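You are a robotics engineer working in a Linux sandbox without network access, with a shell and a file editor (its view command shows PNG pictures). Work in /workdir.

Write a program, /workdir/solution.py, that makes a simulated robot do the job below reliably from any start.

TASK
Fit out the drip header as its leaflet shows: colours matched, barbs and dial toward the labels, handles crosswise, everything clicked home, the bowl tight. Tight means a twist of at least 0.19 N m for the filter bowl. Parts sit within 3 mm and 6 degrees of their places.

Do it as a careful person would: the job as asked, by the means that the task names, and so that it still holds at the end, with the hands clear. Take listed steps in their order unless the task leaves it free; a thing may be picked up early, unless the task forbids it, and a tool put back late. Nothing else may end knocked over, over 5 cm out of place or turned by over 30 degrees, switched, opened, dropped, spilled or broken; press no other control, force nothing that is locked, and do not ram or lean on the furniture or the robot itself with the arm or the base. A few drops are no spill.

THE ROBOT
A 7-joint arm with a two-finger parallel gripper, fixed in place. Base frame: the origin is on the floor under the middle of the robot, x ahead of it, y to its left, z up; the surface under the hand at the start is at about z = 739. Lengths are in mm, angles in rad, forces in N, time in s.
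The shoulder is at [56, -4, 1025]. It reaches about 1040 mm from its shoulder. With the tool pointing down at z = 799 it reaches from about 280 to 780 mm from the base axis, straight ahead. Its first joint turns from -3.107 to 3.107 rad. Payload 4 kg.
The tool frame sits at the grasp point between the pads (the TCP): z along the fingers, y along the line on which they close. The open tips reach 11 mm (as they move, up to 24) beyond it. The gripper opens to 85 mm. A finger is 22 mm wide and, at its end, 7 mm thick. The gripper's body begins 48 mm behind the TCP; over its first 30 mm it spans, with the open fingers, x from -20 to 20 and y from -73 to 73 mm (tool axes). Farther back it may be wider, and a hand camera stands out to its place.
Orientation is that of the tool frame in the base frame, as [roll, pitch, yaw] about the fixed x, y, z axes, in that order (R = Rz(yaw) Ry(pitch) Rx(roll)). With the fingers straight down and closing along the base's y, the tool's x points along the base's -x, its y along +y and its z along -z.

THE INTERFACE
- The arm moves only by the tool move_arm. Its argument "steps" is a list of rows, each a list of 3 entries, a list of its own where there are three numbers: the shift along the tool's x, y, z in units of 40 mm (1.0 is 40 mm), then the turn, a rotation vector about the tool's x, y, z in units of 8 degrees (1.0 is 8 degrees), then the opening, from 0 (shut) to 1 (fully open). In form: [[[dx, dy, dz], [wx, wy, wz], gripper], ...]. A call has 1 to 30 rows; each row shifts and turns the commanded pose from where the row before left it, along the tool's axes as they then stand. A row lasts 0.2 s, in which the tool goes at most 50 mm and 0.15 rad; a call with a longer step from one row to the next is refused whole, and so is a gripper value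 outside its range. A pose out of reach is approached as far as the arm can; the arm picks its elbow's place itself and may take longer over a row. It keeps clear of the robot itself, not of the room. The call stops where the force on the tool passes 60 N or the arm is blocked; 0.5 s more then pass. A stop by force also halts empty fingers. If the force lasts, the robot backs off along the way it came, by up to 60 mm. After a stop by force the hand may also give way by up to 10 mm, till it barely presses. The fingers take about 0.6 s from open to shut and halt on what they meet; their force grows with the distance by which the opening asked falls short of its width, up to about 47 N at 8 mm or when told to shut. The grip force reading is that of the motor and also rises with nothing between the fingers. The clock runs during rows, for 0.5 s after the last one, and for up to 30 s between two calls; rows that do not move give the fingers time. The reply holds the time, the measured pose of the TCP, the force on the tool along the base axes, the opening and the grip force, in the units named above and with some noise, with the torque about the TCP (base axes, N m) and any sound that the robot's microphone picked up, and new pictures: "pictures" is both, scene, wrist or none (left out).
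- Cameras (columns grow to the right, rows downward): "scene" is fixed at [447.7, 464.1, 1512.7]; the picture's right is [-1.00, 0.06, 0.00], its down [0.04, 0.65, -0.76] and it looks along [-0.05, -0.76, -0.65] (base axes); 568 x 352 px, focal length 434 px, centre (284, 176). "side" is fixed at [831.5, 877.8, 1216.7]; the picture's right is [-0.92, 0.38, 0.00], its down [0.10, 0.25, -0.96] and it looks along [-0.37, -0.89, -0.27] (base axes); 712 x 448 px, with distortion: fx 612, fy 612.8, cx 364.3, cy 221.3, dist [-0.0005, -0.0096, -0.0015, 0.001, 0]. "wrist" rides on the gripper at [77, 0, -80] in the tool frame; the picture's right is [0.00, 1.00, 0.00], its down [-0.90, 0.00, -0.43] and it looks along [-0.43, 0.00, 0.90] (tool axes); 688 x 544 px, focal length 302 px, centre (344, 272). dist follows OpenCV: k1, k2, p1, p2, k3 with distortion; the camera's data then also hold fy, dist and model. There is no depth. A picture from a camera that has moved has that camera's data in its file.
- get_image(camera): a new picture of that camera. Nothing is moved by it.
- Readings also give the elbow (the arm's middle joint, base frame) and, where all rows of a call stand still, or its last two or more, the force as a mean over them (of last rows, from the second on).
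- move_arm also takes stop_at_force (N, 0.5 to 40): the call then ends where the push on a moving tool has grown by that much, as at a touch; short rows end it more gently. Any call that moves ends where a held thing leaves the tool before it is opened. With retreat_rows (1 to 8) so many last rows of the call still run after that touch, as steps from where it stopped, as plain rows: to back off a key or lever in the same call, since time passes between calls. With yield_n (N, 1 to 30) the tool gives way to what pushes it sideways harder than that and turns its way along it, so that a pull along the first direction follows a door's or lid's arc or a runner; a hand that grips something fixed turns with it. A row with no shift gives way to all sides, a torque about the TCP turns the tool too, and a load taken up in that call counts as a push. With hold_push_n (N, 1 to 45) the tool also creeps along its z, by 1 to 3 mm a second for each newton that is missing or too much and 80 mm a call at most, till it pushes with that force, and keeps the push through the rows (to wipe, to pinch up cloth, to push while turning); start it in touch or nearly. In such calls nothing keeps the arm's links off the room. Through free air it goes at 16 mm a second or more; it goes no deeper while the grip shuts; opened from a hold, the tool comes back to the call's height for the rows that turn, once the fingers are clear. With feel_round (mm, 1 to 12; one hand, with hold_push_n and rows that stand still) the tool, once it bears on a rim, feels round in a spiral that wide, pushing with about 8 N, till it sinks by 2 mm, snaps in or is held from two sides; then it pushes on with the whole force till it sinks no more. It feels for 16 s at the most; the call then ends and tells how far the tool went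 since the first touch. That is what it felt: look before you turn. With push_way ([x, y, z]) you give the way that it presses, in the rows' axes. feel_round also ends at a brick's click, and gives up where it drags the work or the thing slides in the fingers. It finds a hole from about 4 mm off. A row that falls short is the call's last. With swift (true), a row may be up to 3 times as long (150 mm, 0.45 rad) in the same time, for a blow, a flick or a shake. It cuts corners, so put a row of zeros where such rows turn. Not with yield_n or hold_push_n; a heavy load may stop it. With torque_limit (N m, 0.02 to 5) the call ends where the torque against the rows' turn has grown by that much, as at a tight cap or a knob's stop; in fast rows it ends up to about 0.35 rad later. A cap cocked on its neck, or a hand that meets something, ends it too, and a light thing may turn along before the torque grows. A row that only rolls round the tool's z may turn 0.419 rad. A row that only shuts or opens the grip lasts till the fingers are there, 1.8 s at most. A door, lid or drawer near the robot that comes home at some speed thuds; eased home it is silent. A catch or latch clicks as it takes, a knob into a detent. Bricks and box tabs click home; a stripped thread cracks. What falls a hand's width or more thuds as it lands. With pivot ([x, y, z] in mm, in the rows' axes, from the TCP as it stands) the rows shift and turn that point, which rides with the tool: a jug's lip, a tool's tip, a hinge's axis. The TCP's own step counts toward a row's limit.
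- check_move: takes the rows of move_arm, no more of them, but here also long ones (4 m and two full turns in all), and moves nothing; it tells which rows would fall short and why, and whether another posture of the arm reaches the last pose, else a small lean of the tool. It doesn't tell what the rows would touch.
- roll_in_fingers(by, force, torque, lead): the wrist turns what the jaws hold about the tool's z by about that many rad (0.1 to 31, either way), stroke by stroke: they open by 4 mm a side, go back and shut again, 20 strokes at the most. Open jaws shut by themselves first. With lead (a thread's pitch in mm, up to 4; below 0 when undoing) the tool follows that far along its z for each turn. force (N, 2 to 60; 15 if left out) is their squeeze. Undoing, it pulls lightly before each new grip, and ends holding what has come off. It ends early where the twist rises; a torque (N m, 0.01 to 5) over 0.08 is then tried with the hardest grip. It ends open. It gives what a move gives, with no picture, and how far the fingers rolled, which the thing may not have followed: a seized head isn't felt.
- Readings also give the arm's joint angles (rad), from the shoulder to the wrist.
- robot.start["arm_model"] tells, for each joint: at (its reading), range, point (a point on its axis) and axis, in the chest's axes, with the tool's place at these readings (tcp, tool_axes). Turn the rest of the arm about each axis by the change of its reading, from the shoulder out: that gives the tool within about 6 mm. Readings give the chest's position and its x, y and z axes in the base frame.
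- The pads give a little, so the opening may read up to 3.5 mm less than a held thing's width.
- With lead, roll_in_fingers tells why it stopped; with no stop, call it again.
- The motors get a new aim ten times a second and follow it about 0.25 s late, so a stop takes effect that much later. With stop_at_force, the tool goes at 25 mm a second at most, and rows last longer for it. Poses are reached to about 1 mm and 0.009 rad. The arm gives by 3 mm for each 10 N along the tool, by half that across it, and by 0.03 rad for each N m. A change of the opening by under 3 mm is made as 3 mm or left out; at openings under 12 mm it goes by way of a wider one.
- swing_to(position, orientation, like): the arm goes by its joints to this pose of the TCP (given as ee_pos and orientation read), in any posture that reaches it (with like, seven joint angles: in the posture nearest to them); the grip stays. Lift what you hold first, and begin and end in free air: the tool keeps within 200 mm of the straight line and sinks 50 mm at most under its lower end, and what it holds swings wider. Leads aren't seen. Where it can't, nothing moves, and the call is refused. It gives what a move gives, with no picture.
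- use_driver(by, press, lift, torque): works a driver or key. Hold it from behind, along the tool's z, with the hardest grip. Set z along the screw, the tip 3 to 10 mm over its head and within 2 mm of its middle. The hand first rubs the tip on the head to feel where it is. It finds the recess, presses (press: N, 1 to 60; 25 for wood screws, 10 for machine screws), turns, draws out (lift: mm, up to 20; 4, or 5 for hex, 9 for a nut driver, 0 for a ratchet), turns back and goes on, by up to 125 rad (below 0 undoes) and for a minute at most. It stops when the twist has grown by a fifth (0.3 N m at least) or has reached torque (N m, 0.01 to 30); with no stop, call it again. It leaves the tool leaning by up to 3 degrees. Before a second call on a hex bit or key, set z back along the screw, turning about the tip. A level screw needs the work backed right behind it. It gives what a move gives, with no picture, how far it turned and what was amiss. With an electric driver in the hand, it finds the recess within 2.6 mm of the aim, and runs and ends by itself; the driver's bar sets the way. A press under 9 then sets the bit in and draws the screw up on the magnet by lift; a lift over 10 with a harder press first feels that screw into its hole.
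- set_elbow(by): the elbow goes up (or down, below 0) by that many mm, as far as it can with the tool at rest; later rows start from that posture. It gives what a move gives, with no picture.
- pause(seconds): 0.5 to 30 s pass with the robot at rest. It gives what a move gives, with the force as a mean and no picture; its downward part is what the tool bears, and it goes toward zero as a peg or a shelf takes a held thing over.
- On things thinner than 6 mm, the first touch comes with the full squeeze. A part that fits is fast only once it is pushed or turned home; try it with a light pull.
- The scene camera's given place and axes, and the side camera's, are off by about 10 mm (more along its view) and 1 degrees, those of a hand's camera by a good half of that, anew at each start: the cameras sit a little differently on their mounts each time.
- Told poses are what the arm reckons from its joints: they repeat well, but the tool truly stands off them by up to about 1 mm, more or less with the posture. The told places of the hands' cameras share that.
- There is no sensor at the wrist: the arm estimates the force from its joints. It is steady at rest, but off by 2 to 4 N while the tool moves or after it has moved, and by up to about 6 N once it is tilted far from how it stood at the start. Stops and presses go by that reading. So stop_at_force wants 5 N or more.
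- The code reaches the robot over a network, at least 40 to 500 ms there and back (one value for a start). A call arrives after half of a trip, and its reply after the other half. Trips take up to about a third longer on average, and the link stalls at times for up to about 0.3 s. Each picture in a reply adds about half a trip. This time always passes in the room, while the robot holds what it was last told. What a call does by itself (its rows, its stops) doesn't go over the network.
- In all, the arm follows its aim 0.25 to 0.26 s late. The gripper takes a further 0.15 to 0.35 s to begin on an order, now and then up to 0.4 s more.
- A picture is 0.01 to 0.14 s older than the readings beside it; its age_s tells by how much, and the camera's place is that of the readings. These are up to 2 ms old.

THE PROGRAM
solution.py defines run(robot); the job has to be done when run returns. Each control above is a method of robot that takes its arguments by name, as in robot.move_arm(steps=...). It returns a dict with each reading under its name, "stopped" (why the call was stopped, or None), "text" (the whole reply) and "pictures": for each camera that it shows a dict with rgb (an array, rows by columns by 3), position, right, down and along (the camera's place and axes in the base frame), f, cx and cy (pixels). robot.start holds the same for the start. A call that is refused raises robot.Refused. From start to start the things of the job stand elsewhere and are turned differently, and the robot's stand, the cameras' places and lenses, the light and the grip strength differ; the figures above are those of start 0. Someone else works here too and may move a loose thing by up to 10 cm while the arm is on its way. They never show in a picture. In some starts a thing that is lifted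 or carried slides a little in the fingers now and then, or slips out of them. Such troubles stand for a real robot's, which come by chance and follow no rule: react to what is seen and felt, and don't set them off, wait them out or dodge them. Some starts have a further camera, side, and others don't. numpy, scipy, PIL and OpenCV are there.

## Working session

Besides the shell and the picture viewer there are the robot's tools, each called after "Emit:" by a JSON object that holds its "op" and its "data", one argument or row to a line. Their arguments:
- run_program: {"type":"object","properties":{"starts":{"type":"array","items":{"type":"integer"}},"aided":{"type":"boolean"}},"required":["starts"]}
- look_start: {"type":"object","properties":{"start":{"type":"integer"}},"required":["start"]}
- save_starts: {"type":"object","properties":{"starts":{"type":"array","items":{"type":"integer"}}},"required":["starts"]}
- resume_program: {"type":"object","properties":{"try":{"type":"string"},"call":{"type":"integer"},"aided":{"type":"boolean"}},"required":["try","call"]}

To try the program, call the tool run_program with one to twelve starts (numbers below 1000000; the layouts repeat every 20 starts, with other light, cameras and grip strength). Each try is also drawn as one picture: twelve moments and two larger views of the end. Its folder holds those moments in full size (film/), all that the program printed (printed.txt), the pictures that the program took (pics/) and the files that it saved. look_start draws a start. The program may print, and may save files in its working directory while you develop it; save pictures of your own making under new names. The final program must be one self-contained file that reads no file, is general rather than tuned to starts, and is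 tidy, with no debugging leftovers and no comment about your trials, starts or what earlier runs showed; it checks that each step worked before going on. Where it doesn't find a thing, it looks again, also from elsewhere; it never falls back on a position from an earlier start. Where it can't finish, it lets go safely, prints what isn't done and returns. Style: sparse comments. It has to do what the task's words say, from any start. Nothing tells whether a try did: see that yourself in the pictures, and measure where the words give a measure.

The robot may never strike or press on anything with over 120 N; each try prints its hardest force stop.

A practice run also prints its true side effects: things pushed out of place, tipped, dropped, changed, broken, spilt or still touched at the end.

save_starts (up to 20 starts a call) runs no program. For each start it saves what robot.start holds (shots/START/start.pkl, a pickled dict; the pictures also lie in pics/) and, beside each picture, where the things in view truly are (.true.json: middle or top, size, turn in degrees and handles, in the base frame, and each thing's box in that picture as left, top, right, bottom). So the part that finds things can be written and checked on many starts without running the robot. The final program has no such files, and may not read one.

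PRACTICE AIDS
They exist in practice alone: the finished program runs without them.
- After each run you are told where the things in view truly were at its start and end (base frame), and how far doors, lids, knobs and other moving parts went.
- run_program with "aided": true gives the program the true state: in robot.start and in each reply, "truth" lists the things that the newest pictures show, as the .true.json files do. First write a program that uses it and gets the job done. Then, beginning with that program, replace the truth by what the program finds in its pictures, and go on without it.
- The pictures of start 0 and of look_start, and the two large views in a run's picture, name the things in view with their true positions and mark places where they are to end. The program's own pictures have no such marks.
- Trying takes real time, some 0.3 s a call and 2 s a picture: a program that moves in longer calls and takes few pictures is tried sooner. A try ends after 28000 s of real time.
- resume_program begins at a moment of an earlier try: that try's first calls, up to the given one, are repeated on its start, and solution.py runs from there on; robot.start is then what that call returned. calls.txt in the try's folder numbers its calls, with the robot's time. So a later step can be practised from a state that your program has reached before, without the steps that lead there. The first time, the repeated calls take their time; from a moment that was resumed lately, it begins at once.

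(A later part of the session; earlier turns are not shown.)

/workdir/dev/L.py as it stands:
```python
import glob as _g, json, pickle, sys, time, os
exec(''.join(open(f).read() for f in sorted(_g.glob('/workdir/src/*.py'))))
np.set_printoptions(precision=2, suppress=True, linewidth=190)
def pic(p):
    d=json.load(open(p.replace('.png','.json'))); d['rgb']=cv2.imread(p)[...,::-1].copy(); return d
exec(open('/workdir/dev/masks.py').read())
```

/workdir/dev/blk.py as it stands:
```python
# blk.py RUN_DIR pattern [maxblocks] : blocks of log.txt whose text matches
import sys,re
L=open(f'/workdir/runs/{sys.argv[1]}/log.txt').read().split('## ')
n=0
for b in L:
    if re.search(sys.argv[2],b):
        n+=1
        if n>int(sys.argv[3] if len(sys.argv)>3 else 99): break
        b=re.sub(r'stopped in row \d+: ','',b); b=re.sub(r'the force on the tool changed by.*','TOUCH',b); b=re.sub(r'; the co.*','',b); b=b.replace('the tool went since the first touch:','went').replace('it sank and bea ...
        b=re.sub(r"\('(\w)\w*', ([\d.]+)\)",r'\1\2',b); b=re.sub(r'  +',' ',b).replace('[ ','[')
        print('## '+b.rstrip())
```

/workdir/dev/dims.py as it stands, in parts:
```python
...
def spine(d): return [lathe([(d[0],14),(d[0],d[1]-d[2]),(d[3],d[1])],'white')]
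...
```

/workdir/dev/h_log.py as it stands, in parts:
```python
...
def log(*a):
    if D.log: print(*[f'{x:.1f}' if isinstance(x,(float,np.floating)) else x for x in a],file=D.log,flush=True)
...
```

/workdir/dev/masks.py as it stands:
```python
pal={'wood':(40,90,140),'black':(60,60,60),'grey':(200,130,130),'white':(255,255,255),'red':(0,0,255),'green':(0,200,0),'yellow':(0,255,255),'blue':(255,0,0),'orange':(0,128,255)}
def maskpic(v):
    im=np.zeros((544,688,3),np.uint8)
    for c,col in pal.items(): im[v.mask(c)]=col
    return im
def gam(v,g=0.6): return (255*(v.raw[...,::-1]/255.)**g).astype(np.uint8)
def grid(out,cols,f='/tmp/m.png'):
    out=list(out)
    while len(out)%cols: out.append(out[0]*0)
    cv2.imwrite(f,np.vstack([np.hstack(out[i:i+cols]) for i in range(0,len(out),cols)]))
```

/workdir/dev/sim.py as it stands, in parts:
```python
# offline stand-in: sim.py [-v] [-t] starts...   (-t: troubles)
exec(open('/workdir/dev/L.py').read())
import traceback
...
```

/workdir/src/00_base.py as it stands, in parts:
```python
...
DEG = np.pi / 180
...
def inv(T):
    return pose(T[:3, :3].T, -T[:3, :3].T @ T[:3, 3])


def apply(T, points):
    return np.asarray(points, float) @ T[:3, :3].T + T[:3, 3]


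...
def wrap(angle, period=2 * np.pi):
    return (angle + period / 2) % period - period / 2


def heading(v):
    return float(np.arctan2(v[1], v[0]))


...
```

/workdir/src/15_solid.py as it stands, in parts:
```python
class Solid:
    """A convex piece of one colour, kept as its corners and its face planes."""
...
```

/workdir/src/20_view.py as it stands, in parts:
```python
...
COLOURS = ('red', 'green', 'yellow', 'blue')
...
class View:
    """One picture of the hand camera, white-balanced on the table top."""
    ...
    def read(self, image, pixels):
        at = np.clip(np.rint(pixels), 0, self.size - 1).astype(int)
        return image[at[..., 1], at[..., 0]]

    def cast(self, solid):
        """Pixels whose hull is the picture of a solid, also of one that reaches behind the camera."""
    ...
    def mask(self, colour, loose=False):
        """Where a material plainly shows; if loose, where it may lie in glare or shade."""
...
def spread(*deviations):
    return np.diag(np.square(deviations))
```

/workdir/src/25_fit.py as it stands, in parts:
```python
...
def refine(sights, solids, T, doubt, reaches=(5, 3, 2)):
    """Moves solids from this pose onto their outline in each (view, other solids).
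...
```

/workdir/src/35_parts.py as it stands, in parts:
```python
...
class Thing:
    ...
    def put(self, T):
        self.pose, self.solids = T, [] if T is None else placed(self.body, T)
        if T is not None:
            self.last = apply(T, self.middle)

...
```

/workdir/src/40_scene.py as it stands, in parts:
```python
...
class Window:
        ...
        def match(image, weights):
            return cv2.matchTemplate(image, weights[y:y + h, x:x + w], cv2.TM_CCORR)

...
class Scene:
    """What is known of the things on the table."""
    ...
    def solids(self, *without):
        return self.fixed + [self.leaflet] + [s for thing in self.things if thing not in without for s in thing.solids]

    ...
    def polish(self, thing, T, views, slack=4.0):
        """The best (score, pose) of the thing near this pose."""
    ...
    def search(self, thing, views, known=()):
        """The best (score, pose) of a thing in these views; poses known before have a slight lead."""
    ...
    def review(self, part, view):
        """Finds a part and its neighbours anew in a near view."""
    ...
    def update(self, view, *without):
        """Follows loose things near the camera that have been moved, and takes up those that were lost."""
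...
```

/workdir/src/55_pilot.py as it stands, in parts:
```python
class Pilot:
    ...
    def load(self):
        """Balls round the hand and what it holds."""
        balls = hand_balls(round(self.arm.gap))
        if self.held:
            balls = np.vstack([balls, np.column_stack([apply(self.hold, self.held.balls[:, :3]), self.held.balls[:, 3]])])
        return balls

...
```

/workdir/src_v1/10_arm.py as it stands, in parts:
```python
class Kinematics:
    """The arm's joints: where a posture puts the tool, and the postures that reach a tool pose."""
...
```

```bash
cd /workdir; ls runs/011_start5/pics | sed -n '5,12p;150,160p' | tr '\n' ' '; cat runs/011_start5/pics/072_wrist.json; cat > dev/rp.py <<'E'
# helpers to reload pictures and states of a logged run
exec(open('/workdir/dev/L.py').read())
def load_state(run,call=None,pic_no=None):
    d=f'/workdir/runs/{run}'
    if call is None:
        heads=[(int(c),int(p)) for c,p in __import__('re').findall(r'## .* c(\d+) t\d+ pic(\d+)',open(d+'/log.txt').read())]
        call=[c for c,p in heads if p<pic_no][-1]
    s=pickle.load(open(f'{d}/state_{call}.pkl','rb')); sc=Scene(s['H'],list(COLOURS)); sc.white=s['white']; sc.leaflet=Solid(s['leaflet'],'print')
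    for t in sc.things:
        T,last,t.home,t.fitted,t.moves=s['things'][str(t)]; t.put(T); t.last=last
    sc.by={str(t):t for t in sc.things}; sc.eye=s['eye']; sc.model=Kinematics.__new__(Kinematics); vars(sc.model).update(s['model'])
    return sc
def view_of(run,n,sc,gap):
    return View(pic(sorted(_g.glob(f'/workdir/runs/{run}/pics/*_wrist.png'))[n]),gap,sc.eye,sc)
def overlay(v,solids,im=None,col=(0,255,0)):
    im=gam(v,.7) if im is None else im
    for s in solids:
        p=v.cast(s)
        if len(p): cv2.polylines(im,[cv2.convexHull(np.rint(p*8).astype(np.int32))],True,col,1,cv2.LINE_AA,3)
    return im
E
cat > /tmp/v.py <<'E'
exec(open('/workdir/dev/rp.py').read())
out=[]
for run,n in (('011_start5',73),('011_start6',96),('011_start13',0),('011_start0',70)):
    if not n: n=int(__import__('re').findall(r'## spine.*pic(\d+)',open(f'/workdir/runs/{run}/log.txt').read())[0])+2
    sc=load_state(run,pic_no=n); sp=sc.by['spine']; v=view_of(run,n,sc,33); v2=view_of(run,n+2,sc,15)
    m=np.dstack([v.mask('pale')*255,v.mask('pale',True)*128,v.hand*90]).astype(np.uint8)
    out+=[x[170:544,200:490] for x in (overlay(v,sp.solids),m,gam(v2,.7))]
grid(out,6)
E
python3 /tmp/v.py
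```

```text
000_wrist.json 000_wrist.png 003_wrist.json 003_wrist.png 007_wrist.json 007_wrist.png 011_wrist.json 011_wrist.png 359_wrist.png 365_wrist.json 365_wrist.png 367_wrist.json 367_wrist.png 372_wrist.json 372_wrist.png 380_wrist.json 380_wrist.png 383_wrist.json 383_wrist.png cat: runs/011_start5/pics/072_wrist.json: No such file or directory
```

View /tmp/m.png

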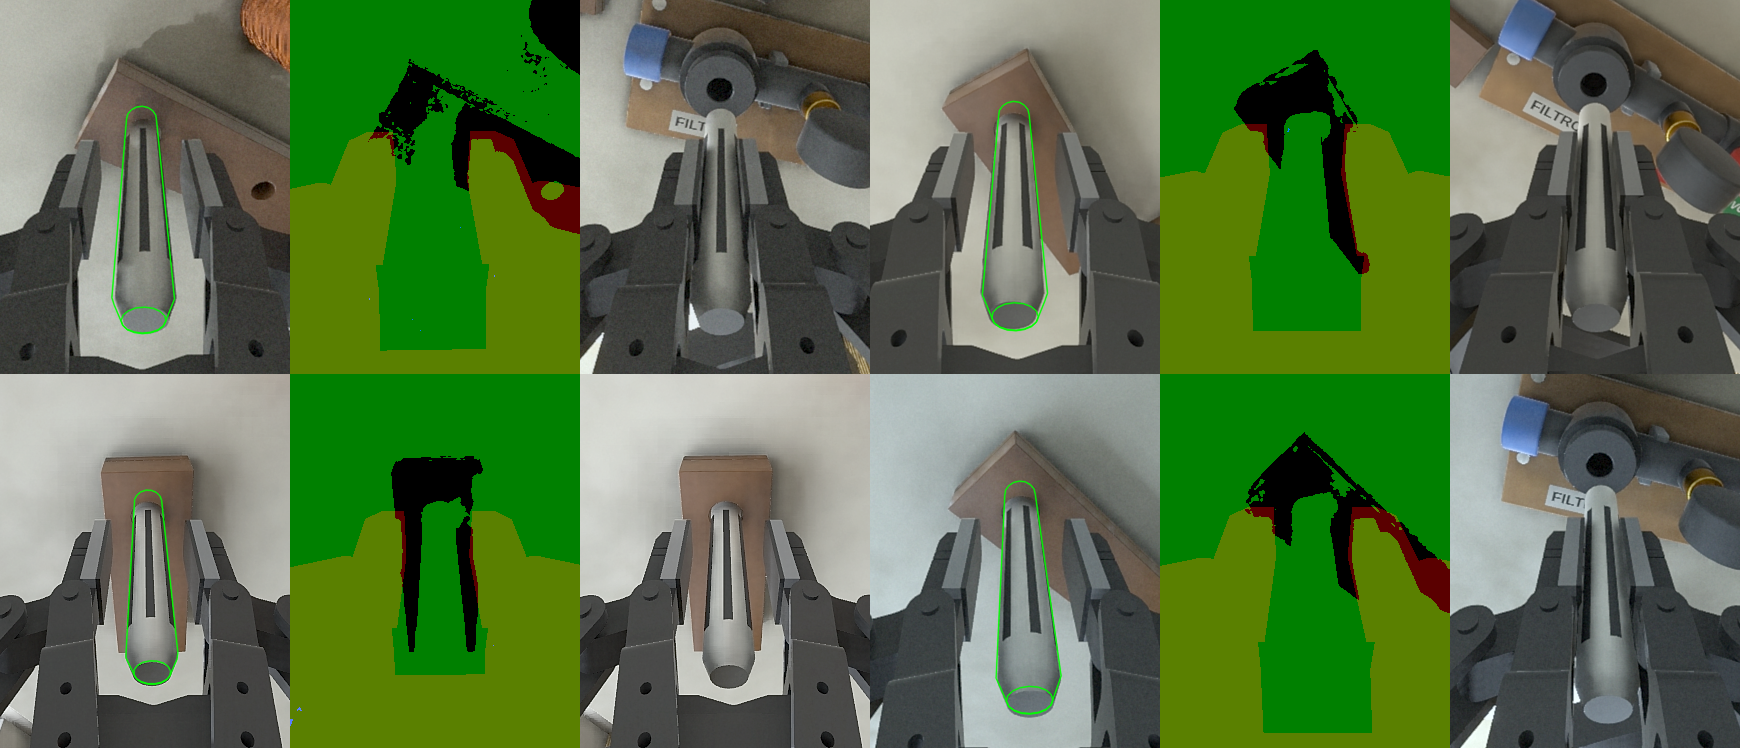

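```bash
cd /workdir; for s in 0 5 6 10 13 14 22 32; do echo "== $s"; awk '/^## /{n=$2" "$3} /picked gap/{r=$5} /  hold pic/{sub(/true.*yaw/,"yaw"); print n, "ref",r, $0}' runs/011_start$s/log.txt | sed -E 's/ +/ /g; s/\[ /[/g; s/ c[0-9]+ ref/ ref/' | awk '/SLID/ || /tilt [3-9]\]|tilt [1-9][0-9]/ || /err \[[^]]*-?([2-9]|[1-9][0-9])\.[0-9]/'; done | cut -c1-190
```

```text
== 0
green cartridge ref 0.75 hold pic19 score 0.86 n1 diff [-0.2 0.1 2.5] [-0. 5.4 0.3] apart 3.5 SLID 3.3 [err [-1.2 0.2 -1.5] yaw 70 tilt 0]
red tap ref 0.75 hold pic29 score 0.80 n1 diff [-0.3 0.2 0.3] [0.1 -0.6 -0.1] apart 0.8 [err [0. 0.3 -2.3] yaw -44 tilt 1]
gauge ref 0.75 hold pic61 score 0.57 n16 diff [1.3 0. -1.5] [0.2 1.1 -0.2] apart 2.5 SLID 2.5 [err [-1.2 -2.8 0.3] yaw -136 tilt 66]
spine ref -0.24 hold pic72 score -0.36 n1 diff [0.6 -0.1 1. ] [-0. -1.3 0.1] apart 2.0 SLID 2.0 [err [-0.4 -0. -0.5] yaw -32 tilt 0]
bowl ref 0.83 hold pic86 score 0.95 n1 diff [0.4 -0. -0. ] [-0. -1.6 0.1] apart 1.8 SLID 1.8 [err [0.5 0.7 2. ] yaw 20 tilt 2]
== 5
blue tap ref 0.75 hold pic40 score 0.78 n1 diff [0. 0.1 -0.4] [0.1 -3.4 1.4] apart 2.7 SLID 2.7 [err [-1.1 0.6 -0.9] yaw -0 tilt 4]
yellow handle ref 0.69 hold pic46 score 0.79 n1 diff [0.1 -0.1 2.6] [-0.6 -0.9 0.6] apart 2.7 SLID 2.7 [err [-0.1 -0.1 -1. ] yaw -73 tilt 1]
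blue handle ref 0.75 hold pic56 score 0.74 n1 diff [1.8 -0.1 -1.2] [0.2 -1.4 -0.6] apart 2.3 SLID 2.3 [err [2.1 0.4 0.8] yaw 2 tilt 0]
gauge ref 0.80 hold pic62 score 0.60 n16 diff [1.9 -0.2 -5. ] [1. -0.2 1.8] apart 5.4 SLID 5.4 [err [2.8 1.3 3.7] yaw -62 tilt 1]
spine ref -0.01 hold pic75 score -0.36 n16 diff [0.9 -0.2 4. ] [0.1 -1. -0.2] apart 4.4 SLID 22.1 [err [0.2 -2.1 -10.8] yaw -16 tilt 0]
spine ref 0.68 hold pic85 score 0.72 n1 diff [-0.5 0.3 -2.6] [-0.3 -0.9 0.7] apart 3.4 SLID 3.4 [err [-0.3 -2.7 3.2] yaw -1 tilt 94]
spine ref 0.55 hold pic89 score 0.66 n1 diff [1.1 0. -0.9] [0.4 -1.1 -0.4] apart 2.4 SLID 2.4 [err [-4.1 -1.2 4.1] yaw 68 tilt 177]
spine ref 0.44 hold pic96 score -0.30 n16 diff [-0.3 0.1 -1.5] [-0.1 0.2 0. ] apart 1.6 [err [3. -11.6 -43.1] yaw 4 tilt 179]
== 6
red cartridge ref 0.57 hold pic13 score 0.15 n16 diff [0.1 -0.1 0.1] [0.1 0.1 -0.1] apart 0.2 SLID 15.4 [err [1.5 -3.1 -14.2] yaw -127 tilt 2]
red cartridge ref 0.63 hold pic34 score 0.88 n1 diff [-0.2 -0.1 0.3] [-0. 0.1 0. ] apart 0.4 [err [-0.2 -0.3 -0.2] yaw 108 tilt 95]
red cartridge ref 0.86 hold pic38 score 0.67 n16 diff [0.4 0. -0.4] [-0. -0. -0.1] apart 0.6 [err [-0. -0. 0.2] yaw -14 tilt 179]
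red cartridge ref 0.69 hold pic42 score 0.06 n16 diff [0.3 0.1 -0.3] [-0.1 0.7 0.1] apart 0.6 [err [0.6 0.2 0.4] yaw -30 tilt 179]
red tap ref 0.76 hold pic48 score 0.80 n1 diff [-1.4 -0.2 1.6] [-0.2 -1.5 -0.5] apart 2.9 SLID 2.9 [err [-2. -0.1 -3.4] yaw -31 tilt 0]
green tap ref 0.84 hold pic58 score 0.71 n1 diff [-0.5 -0.3 0.5] [0.3 0.2 0.8] apart 1.0 [err [0.6 -0.6 0.2] yaw 121 tilt 3]
red handle ref 0.82 hold pic68 score 0.83 n1 diff [1.1 -0.1 -1.2] [-0.1 0.8 -0.1] apart 1.9 SLID 1.9 [err [-1.3 -1. 0.6] yaw -0 tilt 0]
gauge ref 0.72 hold pic80 score 0.86 n1 diff [0.3 0. -0.4] [0.3 0.2 -0.5] apart 0.6 [err [-0.2 0. 0.4] yaw -49 tilt 92]
gauge ref 0.86 hold pic84 score 0.73 n1 diff [0.5 -0.1 -0.2] [0.2 2.6 0.2] apart 2.7 SLID 2.7 [err [-0.2 0.2 0.1] yaw 89 tilt 2]
gauge ref 0.91 hold pic90 score 0.62 n16 diff [-1.7 0.1 1.4] [0.1 -0.3 -1.2] apart 2.4 SLID 11.0 [err [-2.9 0.2 -1.8] yaw -0 tilt 0]
gauge ref 0.91 hold pic91 score 0.28 n16 diff [-0.8 -0.1 -0.3] [0.2 0.1 -2. ] apart 1.2 [err [1.2 -0.2 -0.9] yaw -1 tilt 11]
spine ref 0.23 hold pic98 score -0.09 n16 diff [0.2 -0.1 2.4] [0.1 -1. 0. ] apart 2.6 SLID 14.5 [err [-0.2 0.8 -11.9] yaw -29 tilt 0]
spine ref 0.73 hold pic109 score 0.87 n1 diff [0.5 -0.1 -0.4] [-0.8 -0.4 0. ] apart 0.9 [err [1.2 -1. -0.8] yaw -29 tilt 93]
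spine ref 0.84 hold pic115 score 0.86 n1 diff [0.2 0. -0.1] [-0.6 -0.1 -0. ] apart 0.3 [err [-0.4 -0.2 0.1] yaw -12 tilt 94]
== 10
yellow tap ref 0.72 hold pic35 score 0.81 n1 diff [-0.5 -0.1 0.4] [0.4 -1.1 0.6] apart 1.5 [err [0.3 0.7 0.2] yaw 65 tilt 94]
yellow tap ref 0.84 hold pic43 score 0.67 n16 diff [0.8 0.1 -0.6] [-1.1 3.1 0.1] apart 1.9 SLID 1.9 [err [-9.8 9.9 0.2] yaw 6 tilt 4]
yellow tap ref 0.84 hold pic44 score 0.68 n16 diff [1. 0.1 -0.7] [-1.2 4.1 -0. ] apart 2.4 [err [-9.9 10. -0.2] yaw 6 tilt 4]
gauge ref 0.70 hold pic75 score 0.88 n1 diff [0.9 0. -0.4] [0.7 0.1 0.2] apart 1.1 [err [0.9 0.4 -0.4] yaw -60 tilt 84]
gauge ref 0.82 hold pic83 score 0.63 n16 diff [1.7 -0. -4.9] [-0.1 0.7 -0. ] apart 5.7 SLID 5.7 [err [3.1 2.5 2.7] yaw -60 tilt 1]
bowl ref 0.68 hold pic122 score 0.80 n1 diff [1.2 0.1 1.3] [-0.1 -1.6 -0.3] apart 2.5 SLID 2.5 [err [-0.1 -0.4 -0.6] yaw -165 tilt 93]
bowl ref 0.69 hold pic130 score 0.72 n1 diff [-1.4 0.1 1.1] [0.3 2.5 -0.6] apart 3.1 SLID 3.1 [err [1.9 0.2 -1.3] yaw -81 tilt 0]
bowl ref 0.69 hold pic131 score 0.77 n1 diff [-1.9 0.1 1. ] [0.6 4.2 -0.7] apart 4.7 SLID 4.7 [err [1.5 -0.2 -1. ] yaw -80 tilt 0]
== 13
green cartridge ref 0.68 hold pic13 score 0.62 n1 diff [1.5 -0. 0.3] [0.1 6.7 0.1] apart 3.4 SLID 3.5 [err [-1. -0. -0.4] yaw 120 tilt 1]
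yellow cartridge ref 0.59 hold pic22 score 0.23 n16 diff [1.2 -0.1 0.8] [0.1 6.2 -0. ] apart 3.0 SLID 12.3 [err [-0.7 2.8 5.5] yaw -92 tilt 1]
yellow cartridge ref 0.29 hold pic36 score 0.91 n1 diff [-0.1 -0.1 0.2] [-0. -0.5 0.1] apart 0.3 [err [0.4 0.3 0.4] yaw 98 tilt 90]
yellow cartridge ref 0.81 hold pic40 score 0.73 n1 diff [-0.1 0.1 0.1] [-0. 0.2 0. ] apart 0.3 [err [-0.1 0.5 -0.1] yaw -1 tilt 3]
yellow cartridge ref 0.75 hold pic44 score 0.15 n16 diff [1.2 -0. 0.6] [0.2 5.9 0. ] apart 2.9 SLID 7.5 [err [0.1 1.5 2.6] yaw 29 tilt 0]
gauge ref 0.86 hold pic82 score 0.58 n16 diff [-0.4 0.1 0.6] [-0.3 0. -0.1] apart 0.7 [err [-0.6 0.9 2.8] yaw -58 tilt 2]
bowl ref 0.83 hold pic113 score 0.95 n1 diff [0.9 0.1 -0.5] [0. 0.4 0.1] apart 1.2 [err [-0.1 0.5 -0.3] yaw 116 tilt 92]
bowl ref 0.65 hold pic121 score 0.78 n1 diff [-0. 0. -3.5] [-0.2 1.1 -0.3] apart 3.8 SLID 3.8 [err [1.3 -0.1 3.4] yaw -10 tilt 0]
== 14
yellow cartridge ref 0.46 hold pic13 score 0.30 n16 diff [1.9 -0.1 0.1] [-0.2 6.3 -0.1] apart 3.7 SLID 11.2 [err [0. -1. -11.2] yaw 40 tilt 0]
yellow tap ref 0.75 hold pic30 score 0.81 n1 diff [-1.4 0.1 2. ] [-0.5 3.3 -2.5] apart 4.4 SLID 4.4 [err [1.7 -2.5 -2.5] yaw -0 tilt 0]
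blue tap ref 0.82 hold pic40 score 0.74 n1 diff [-0.1 0.1 -1.5] [0.3 1.7 -1.8] apart 2.0 SLID 2.1 [err [0.1 0.1 -0. ] yaw 1 tilt 2]
gauge ref 0.73 hold pic58 score 0.88 n1 diff [0.4 -0. -0.7] [0.3 1.5 0.3] apart 1.9 SLID 2.0 [err [-0.4 -0.2 -0.8] yaw -69 tilt 93]
gauge ref 0.84 hold pic62 score 0.56 n16 diff [0.6 0.3 -2.8] [-2. 1.7 -1.2] apart 5.0 SLID 4.4 [err [0.5 -0.5 -0.6] yaw -59 tilt 5]
gauge ref 0.90 hold pic68 score 0.62 n16 diff [-0.4 -0.1 0.3] [0.2 -1.3 0.2] apart 1.5 SLID 1.6 [err [1.4 -0.7 -6.1] yaw -0 tilt 1]
spine ref 0.16 hold pic74 score -0.24 n16 diff [0. -0. 0.2] [-0.1 -0.4 0.1] apart 0.4 SLID 2.8 [err [0.3 -2.9 1.5] yaw -48 tilt 0]
== 22
green tap ref 0.78 hold pic26 score 0.85 n1 diff [-0.2 -0. 0.3] [0.3 -0.9 0.4] apart 1.1 [err [-1.2 0.6 -0.3] yaw 20 tilt 92]
yellow tap ref 0.83 hold pic44 score 0.80 n1 diff [-1.3 0.2 1.7] [0.3 -0.5 -0.3] apart 2.3 SLID 2.3 [err [1.6 -1.1 -5.1] yaw 137 tilt 0]
yellow tap ref 0.76 hold pic48 score 0.76 n1 diff [-0.2 0.3 -2.9] [-0.3 4.1 -1.3] apart 4.4 SLID 4.5 [err [-0.2 -1. -0.4] yaw -0 tilt 3]
green handle ref 0.63 hold pic54 score -0.04 n16 diff [1. 0.6 -3.7] [0.1 -2.7 -2. ] apart 4.8 [err [5.2 -0.1 -46.2] yaw 2 tilt 2]
yellow handle ref 0.77 hold pic62 score 0.78 n1 diff [1.5 0.3 -1. ] [0.2 -2.1 -0.8] apart 2.2 SLID 2.2 [err [2. -0.6 0.9] yaw -2 tilt 0]
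gauge ref 0.90 hold pic79 score 0.53 n16 diff [-0.4 -0.1 -0.2] [0.4 -0.9 -1.1] apart 1.4 SLID 8.9 [err [-2.4 -0.2 0.2] yaw 1 tilt 0]
gauge ref 0.90 hold pic80 score 0.06 n16 diff [0.1 -0. -2. ] [0.2 0.2 -1.5] apart 2.2 [err [-0.9 -1.2 -1.4] yaw -0 tilt 11]
spine ref 0.23 hold pic87 score -0.36 n16 diff [0.6 -0.2 2.5] [-0.1 -2.5 0.2] apart 3.7 SLID 27.6 [err [-0.4 -2.3 -15. ] yaw -0 tilt 0]
spine ref 0.80 hold pic97 score 0.81 n1 diff [-0.1 0.2 -0.2] [-0.8 -0.6 -0.1] apart 0.7 [err [-0.9 -1.4 -0.7] yaw 125 tilt 90]
bowl ref 0.64 hold pic110 score 0.87 n1 diff [-0.1 -0.3 -0.1] [-0.3 -0.2 0.1] apart 0.5 [err [0. -0.7 -0.1] yaw -152 tilt 3]
== 32
blue cartridge ref 0.91 hold pic23 score 0.85 n1 diff [-0.6 0.1 1.4] [-0.1 -0.8 0. ] apart 1.7 SLID 1.7 [err [0.2 0.1 -1.5] yaw 52 tilt 88]
yellow tap ref 0.79 hold pic37 score 0.85 n1 diff [-0.6 0.2 0.8] [0.5 0.3 0. ] apart 1.2 [err [-0.3 -0.5 -1.1] yaw 60 tilt 93]
blue tap ref 0.81 hold pic51 score 0.86 n1 diff [-0.4 -0.1 0.8] [0.6 0. 0.2] apart 0.9 [err [-0.2 -0.1 -0.5] yaw 44 tilt 93]
blue tap ref 0.84 hold pic55 score 0.72 n1 diff [-0.5 -0. 0.3] [-1.5 3.5 -1.1] apart 3.3 SLID 3.3 [err [1.7 -1. 0.8] yaw 151 tilt 4]
yellow handle ref 0.83 hold pic65 score 0.85 n1 diff [0.2 0.4 -0.5] [-0. 3.4 0. ] apart 1.9 SLID 1.9 [err [0.3 -1.1 0.9] yaw 1 tilt 0]
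gauge ref 0.70 hold pic77 score 0.83 n1 diff [0.8 0. -0.3] [0.4 -0.8 -0.1] apart 1.4 [err [-0.2 -0.1 -1.5] yaw -163 tilt 79]
spine ref 0.10 hold pic87 score -0.33 n16 diff [1.6 0.1 -0.6] [0.6 -0.4 0.2] apart 2.1 SLID 18.8 [err [1.5 -4. -4.8] yaw -6 tilt 0]
bowl ref 0.83 hold pic100 score 0.91 n1 diff [0.5 -0. 0.2] [-0.1 0. -0. ] apart 0.5 [err [0.7 -0.4 -1.7] yaw -167 tilt 91]
bowl ref 0.59 hold pic104 score 0.64 n1 diff [0.6 -0.1 -0.8] [0.2 -1.4 0.3] apart 2.0 SLID 1.9 [err [0.7 0.5 1. ] yaw 47 tilt 1]
```

```bash
cd /workdir; cat > dev/pairs.py <<'E'
# pairs.py run:refpic:checkpic ... side-by-side crops
import sys,glob,cv2,numpy as np
out=[]
for a in sys.argv[1:]:
    r,*ns=a.split(':'); fs=sorted(glob.glob(f'/workdir/runs/{r.replace("_","_start")}/pics/*_wrist.png'))
    for n in ns:
        im=cv2.imread(fs[int(n)])[190:490,224:464]; im=(255*(im/255.)**.7).astype(np.uint8); cv2.putText(im,f'{r} {n}',(4,14),0,.5,(0,255,255)); out.append(im)
while len(out)%8: out.append(out[0]*0)
cv2.imwrite('/tmp/m.png',np.vstack([np.hstack(out[i:i+8]) for i in range(0,len(out),8)]))
E
python3 dev/pairs.py 011_6:12:13 011_13:21:22 011_14:12:13 011_13:43:44 011_22:52:53:54 011_10:42:43 011_10:82:83 011_6:90 011_5:39:40 011_22:47:48 011_14:29:30 011_10:129:130; python3 dev/blk.py 011_start22 '^green handle' 1;  python3 dev/blk.py 011_start10 '^yellow tap' 4
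```

```text
## green handle c212 t390 pic50 cpu45
 plan green handle F1.6 0/0 w16 tcp[0. 0. 28.9] open34 up1.00 cpu0.2
 hover pic51 moved [-0.4 -0.4 -0. ] apart 0.5 score 0.82 [err [-0.6 0.3 0.4] true [382.6 -182.2 8.2] yaw 86 tilt 0] 
 down pic52 moved [-0.1 0. -0. ] apart 0.3 score 0.66 [err [-0.7 0.3 0.4] true [382.6 -182.2 8.2] yaw 86 tilt 0] 
 picked gap 15.5 ref 0.63 off [-1.5 -0.5 -0.1] [-0. 2. 0.7]
 hold pic54 score -0.04 n16 diff [1. 0.6 -3.7] [0.1 -2.7 -2. ] apart 4.8 [err [5.2 -0.1 -46.2] true [190.4 0.3 216.2] yaw 2 tilt 2]
 c233 t422 s8 foot [196.2 0. 112.5] F [-1. -0. 0.] gap 12.5 TOUCH
 in foot 112.4
 c234 t423 h20 foot [196.2 0.2 112.4] F [-5. 5. 20.] gap 12.0 
 c235 t425 h30 foot [196.1 0.3 112.4] F [-7. 7. 29.] gap 12.0 
 c236 t427 h40 foot [196.2 0.5 112.3] F [-9. 10. 40.] gap 12.0 
 c237 t430 foot [196.4 1.3 112.7] F [-0. -1. -0.] gap 34.0 heard: thud
 measure pic56 -0.17 [196.1 0.5 112.4] rv[0. -0. -177.1] [err [211.4 -152. 112.8] true [-15.3 152.5 8.2] yaw -12 tilt 180]
 measure pic57 0.00 [196.2 0.4 105. ] rv[-0. 0. -177.4] [err [211.4 -152.1 105.4] true [-15.3 152.5 8.2] yaw -12 tilt 180]
 measure pic58 0.00 [196.2 0.5 106.4] rv[0. -0. -177.4] [err [211.4 -152. 106.7] true [-15.3 152.5 8.2] yaw -12 tilt 180]
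 TROUBLE <run_path>.Trouble: the green handle is not in its seat @ ['new', 'advance', 'new', 'inspect']
## yellow tap c119 t210 pic31 cpu39
 plan yellow tap s7.1 15/15 w34 tcp[16.4 4.1 12.5] open52 up-0.00 cpu0.4
 hover pic32 moved [0.2 -0.7 -0.2] apart 4.4 score 0.71 [err [0.5 0.6 1. ] true [537. 282.6 14. ] yaw 113 tilt 90] 
 down pic33 moved [-0.5 0.5 -0.2] apart 1.8 score 0.67 [err [0.1 1. 0.3] true [537. 282.6 14. ] yaw 113 tilt 90] 
 picked gap 32.8 ref 0.72 off [-0.9 -0.2 0.5] [0.6 -1.6 0.4]
 hold pic35 score 0.81 n1 diff [-0.5 -0.1 0.4] [0.4 -1.1 0.6] apart 1.5 [err [0.3 0.7 0.2] true [505. 157.6 64. ] yaw 65 tilt 94]
 set down 0.8
## yellow tap c142 t246 pic35 cpu41
 plan yellow tap s4.7 38/52 w34 tcp[13.5 3.4 31.7] open52 up-0.00 cpu0.5
 hover pic36 moved [-1. 1.9 -0.8] apart 4.0 score 0.79 [err [0.5 -0.1 -1. ] true [503. 160.6 14. ] yaw 83 tilt 90] 
 down pic37 moved [-0.5 0.5 -0. ] apart 0.7 score 0.82 [err [0.1 0.4 -0.8] true [503. 160.6 14. ] yaw 83 tilt 90] 
 c155 t271 foot [471.6 154.5 91.4] F [0. 2. -2.] gap 0.0 the held thing left the tool
 TROUBLE <run_path>.Trouble: the arm stopped: the held thing left the tool
## yellow tap c157 t275 pic38 cpu42
 update pic39 yellow tap found [err [-2.1 7.5 12.7] true [511. 55.6 14. ] yaw 109 tilt 90]
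 plan yellow tap s4.7 40/52 w34 tcp[-1.9 -13.8 31.7] open52 up-0.04 cpu0.4
 hover pic40 moved [-1.3 0.3 -0.8] apart 4.0 score 0.76 [err [-2.4 7. 10.8] true [511. 55.6 14. ] yaw 109 tilt 90] 
 down pic41 moved [0.9 0.1 -0. ] apart 1.3 score 0.74 [err [-1.8 7.3 11.1] true [511. 55.6 14. ] yaw 109 tilt 90] 
 picked gap 33.1 ref 0.84 off [-0.4 -0.1 0.6] [1. -5.6 0.6]
 hold pic43 score 0.67 n16 diff [0.8 0.1 -0.6] [-1.1 3.1 0.1] apart 1.9 SLID 1.9 [err [-9.8 9.9 0.2] true [639. 139.6 81. ] yaw 6 tilt 4]
 TROUBLE <run_path>.Trouble: the yellow tap has slid too far in the fingers @ ['new', 'advance', 'carry']
 hold pic44 score 0.68 n16 diff [1. 0.1 -0.7] [-1.2 4.1 -0. ] apart 2.4 [err [-9.9 10. -0.2] true [639. 139.6 137. ] yaw 6 tilt 4]
## yellow tap c180 t324 pic44 cpu46
 update pic49 yellow tap found [err [1.9 0.9 0.5] true [635. 132.6 30. ] yaw -6 tilt 0]
 plan yellow tap F0.9 0/0 w34 tcp[0. 0. 32.5] open52 up1.00 cpu0.4
 hover pic50 moved [-1.3 -0.6 -0. ] apart 1.5 score 0.80 [err [1.1 0.3 0.5] true [635. 132.6 30. ] yaw -6 tilt 0] 
 down pic51 moved [-0.3 -0. -0.1] apart 0.4 score 0.79 [err [0.9 0.3 0.3] true [635. 132.6 30. ] yaw -6 tilt 0] 
 picked gap 33.1 ref 0.77 off [-1.4 -0.3 0.9] [-0. -0.6 -3.8]
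 hold pic53 score 0.79 n1 diff [0. 0. 0.] [-0. 0.1 -0.1] apart 0.1 [err [-0.5 1. -0.1] true [261. -11.4 148. ] yaw 2 tilt 0]
 c208 t368 s8 foot [260.5 0.8 71.7] F [0. -0. -1.] gap 33.1 TOUCH
 NOT in foot 71.7
 c209 t372 h11 f3 foot [259.3 -0.1 59.1] F [0. -1. 1.] gap 33.1 went [-1.1, 1.0, -12.7] | SANK
 in foot 59.1
 c210 t374 h20 foot [259.8 0.2 57.7] F [-6. -4. 21.] gap 33.1 heard: snap
 measure pic55 0.87 [260. -0.1 57.5] rv[-0.2 0. 2.2] [err [0.4 -0.4 -0.9] true [260. -10.4 89. ] yaw 2 tilt 0]
 -> yellow tap home True fitted True
```

View /tmp/m.png

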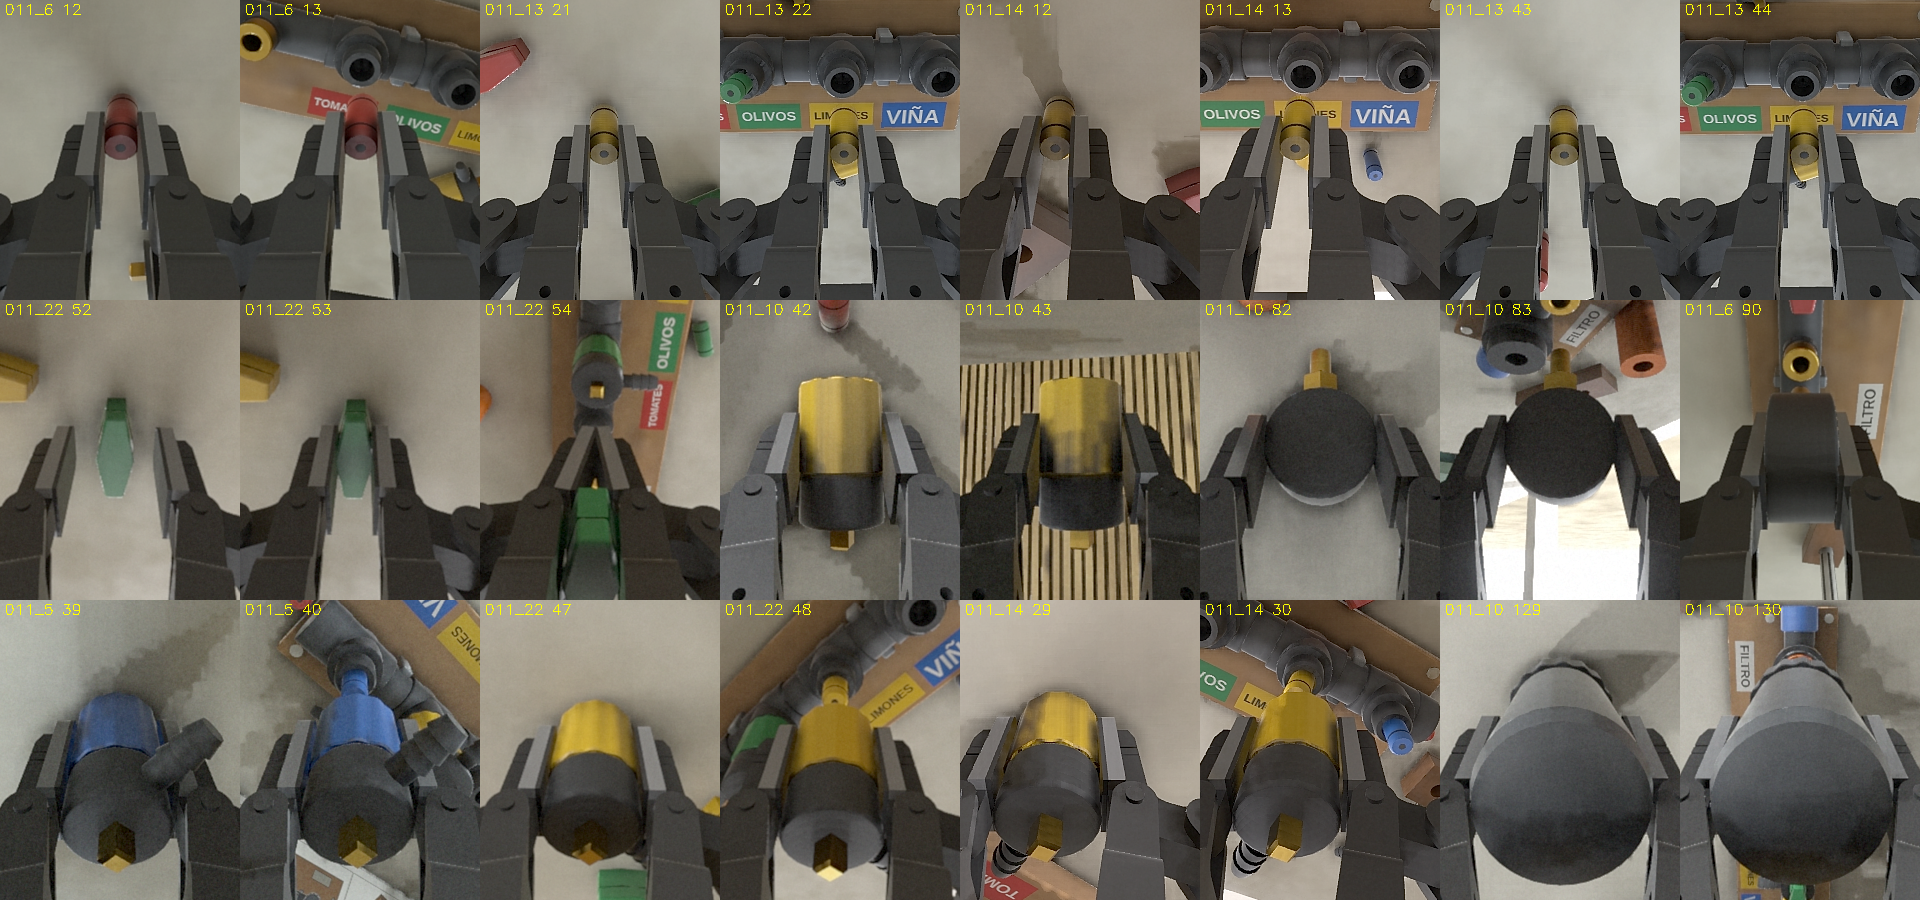

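```bash
cd /workdir; cat > dev/mkpairs.py <<'E'
# mkpairs.py RUN : replays the picks of aided logged runs -> dev/pairs_RUN.pkl
exec(open('/workdir/dev/rp.py').read())
import re
def vec(s): return np.array(s.split(),float)
out=[]
for d in sorted(_g.glob(f'/workdir/runs/{sys.argv[1]}_start*')):
    run=os.path.basename(d)
    for b in open(d+'/log.txt').read().split('## ')[1:]:
        if 'picked gap' not in b or '  hold pic' not in b: continue
        call=int(re.search(r' c(\d+) t',b)[1]); sc=load_state(run,call); plans=re.findall(r'plan (.*?) [Fs]\d.* w(\d+) tcp',b)
        name=re.match(r'(.*?) c\d',b)[1]
        if len(re.findall('  plan ',b))>1: continue
        p=sc.by[name]; w=int(plans[-1][1])
        if p.pose is None: continue
        h,dn=int(re.search(r'hover pic(\d+)',b)[1]),int(re.search(r'down pic(\d+)',b)[1]); gap=float(re.search(r'picked gap ([\d.]+)',b)[1])
        sc.review(p,view_of(run,h,sc,w+18)); 
        if p.pose is None: continue
        Th=p.pose
        p.put(sc.polish(p,p.pose,[view_of(run,dn,sc,w+18)],1.0)[1]); v=view_of(run,dn+1,sc,gap)
        G=inv(v.tool)@p.pose; G[1,3]-=apply(G,p.middle)[1]
        m=re.search(r'hold pic(\d+).*?true \[(.*?)\] yaw (-?\d+) tilt (\d+)',b); m0=re.search(r'down pic.*?true \[(.*?)\] yaw (-?\d+) tilt (\d+)',b)
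        if not m or not m0: continue
        out.append(dict(run=run,call=call,name=name,w=w,gap=gap,ref=dn+1,chk=int(m[1]),G=G,P=p.pose,Ph=Th,true=(apply(sc.header,vec(m[2])),int(m[3]),int(m[4])),true0=(apply(sc.header,vec(m0[1])),int(m0[2]),int(m0[3]))))
pickle.dump(out,open(f'/workdir/dev/pairs_{sys.argv[1]}.pkl','wb')); print(len(out))
E
OMP_NUM_THREADS=1 python3 dev/mkpairs.py 011; cat > /tmp/v.py <<'E'
exec(open('/workdir/dev/rp.py').read())
for d in pickle.load(open('/workdir/dev/pairs_011.pkl','rb')):
    if 'tap' not in d['name'] or d['P'][2,2]<.9: continue
    sc=load_state(d['run'],d['call']); p=sc.by[d['name']]; hy=heading(sc.header[:3,0])
    v=view_of(d['run'],d['ref'],sc,d['gap']); c=view_of(d['run'],d['chk'],sc,d['gap']); G=d['G']
    T=refine([(v,sc.solids(p)+v.fingers)],p.body,v.tool@G,spread(1,1,.3,.005,.005,.1),(5,3,2))[0]
    y=lambda T,t:round(wrap(heading(T[:3,0])-hy-t[1]*DEG)/DEG,1)
    print(d['run'],d['name'],'close dir',round(heading(G[1,:3])/DEG),'gap',d['gap'],'hover',y(d['Ph'],d['true0']),'down',y(d['P'],d['true0']),'| at check: gripped',y(c.tool@G,d['true']),'ref',y(c.tool@inv(v.tool)@T,d['true']),'tilt',d['true'][2])
E
python3 /tmp/v.py
```

```text
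124
011_start0 red tap close dir 30 gap 33.9 hover -0.6 down -0.7 | at check: gripped -1.0 ref -1.5 tilt 0
011_start0 green tap close dir 45 gap 33.2 hover 0.4 down 0.7 | at check: gripped -3.9 ref -0.1 tilt 1
011_start10 green tap close dir 150 gap 33.9 hover 1.4 down 1.5 | at check: gripped 0.9 ref -0.2 tilt 0
011_start13 green tap close dir 150 gap 33.9 hover 0.9 down 0.4 | at check: gripped 1.9 ref 1.1 tilt 1
011_start13 yellow tap close dir 45 gap 33.3 hover 0.6 down 0.7 | at check: gripped -1.2 ref 3.9 tilt 0
011_start14 yellow tap close dir 30 gap 34.0 hover -0.3 down -0.2 | at check: gripped -0.2 ref -1.9 tilt 0
011_start14 blue tap close dir 45 gap 33.2 hover 0.0 down -0.9 | at check: gripped -1.2 ref 1.3 tilt 2
011_start22 green tap close dir 0 gap 34.0 hover -0.7 down -1.0 | at check: gripped -0.9 ref 2.2 tilt 0
011_start22 yellow tap close dir -45 gap 33.2 hover -1.9 down -0.3 | at check: gripped 0.4 ref -1.1 tilt 3
011_start32 yellow tap close dir 0 gap 34.1 hover 0.3 down 0.3 | at check: gripped -0.1 ref 0.4 tilt 0
011_start32 blue tap close dir -135 gap 33.2 hover -1.7 down 0.2 | at check: gripped -2.9 ref -1.6 tilt 0
011_start5 yellow tap close dir 0 gap 34.0 hover 1.0 down 0.2 | at check: gripped -0.0 ref -0.1 tilt 0
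011_start5 blue tap close dir -135 gap 33.2 hover -0.6 down 0.6 | at check: gripped 0.1 ref 1.4 tilt 4
011_start6 red tap close dir 0 gap 34.0 hover 0.2 down 0.3 | at check: gripped 0.1 ref -0.0 tilt 0
011_start6 green tap close dir -46 gap 32.8 hover -1.4 down -0.8 | at check: gripped 1.1 ref -1.2 tilt 1
```

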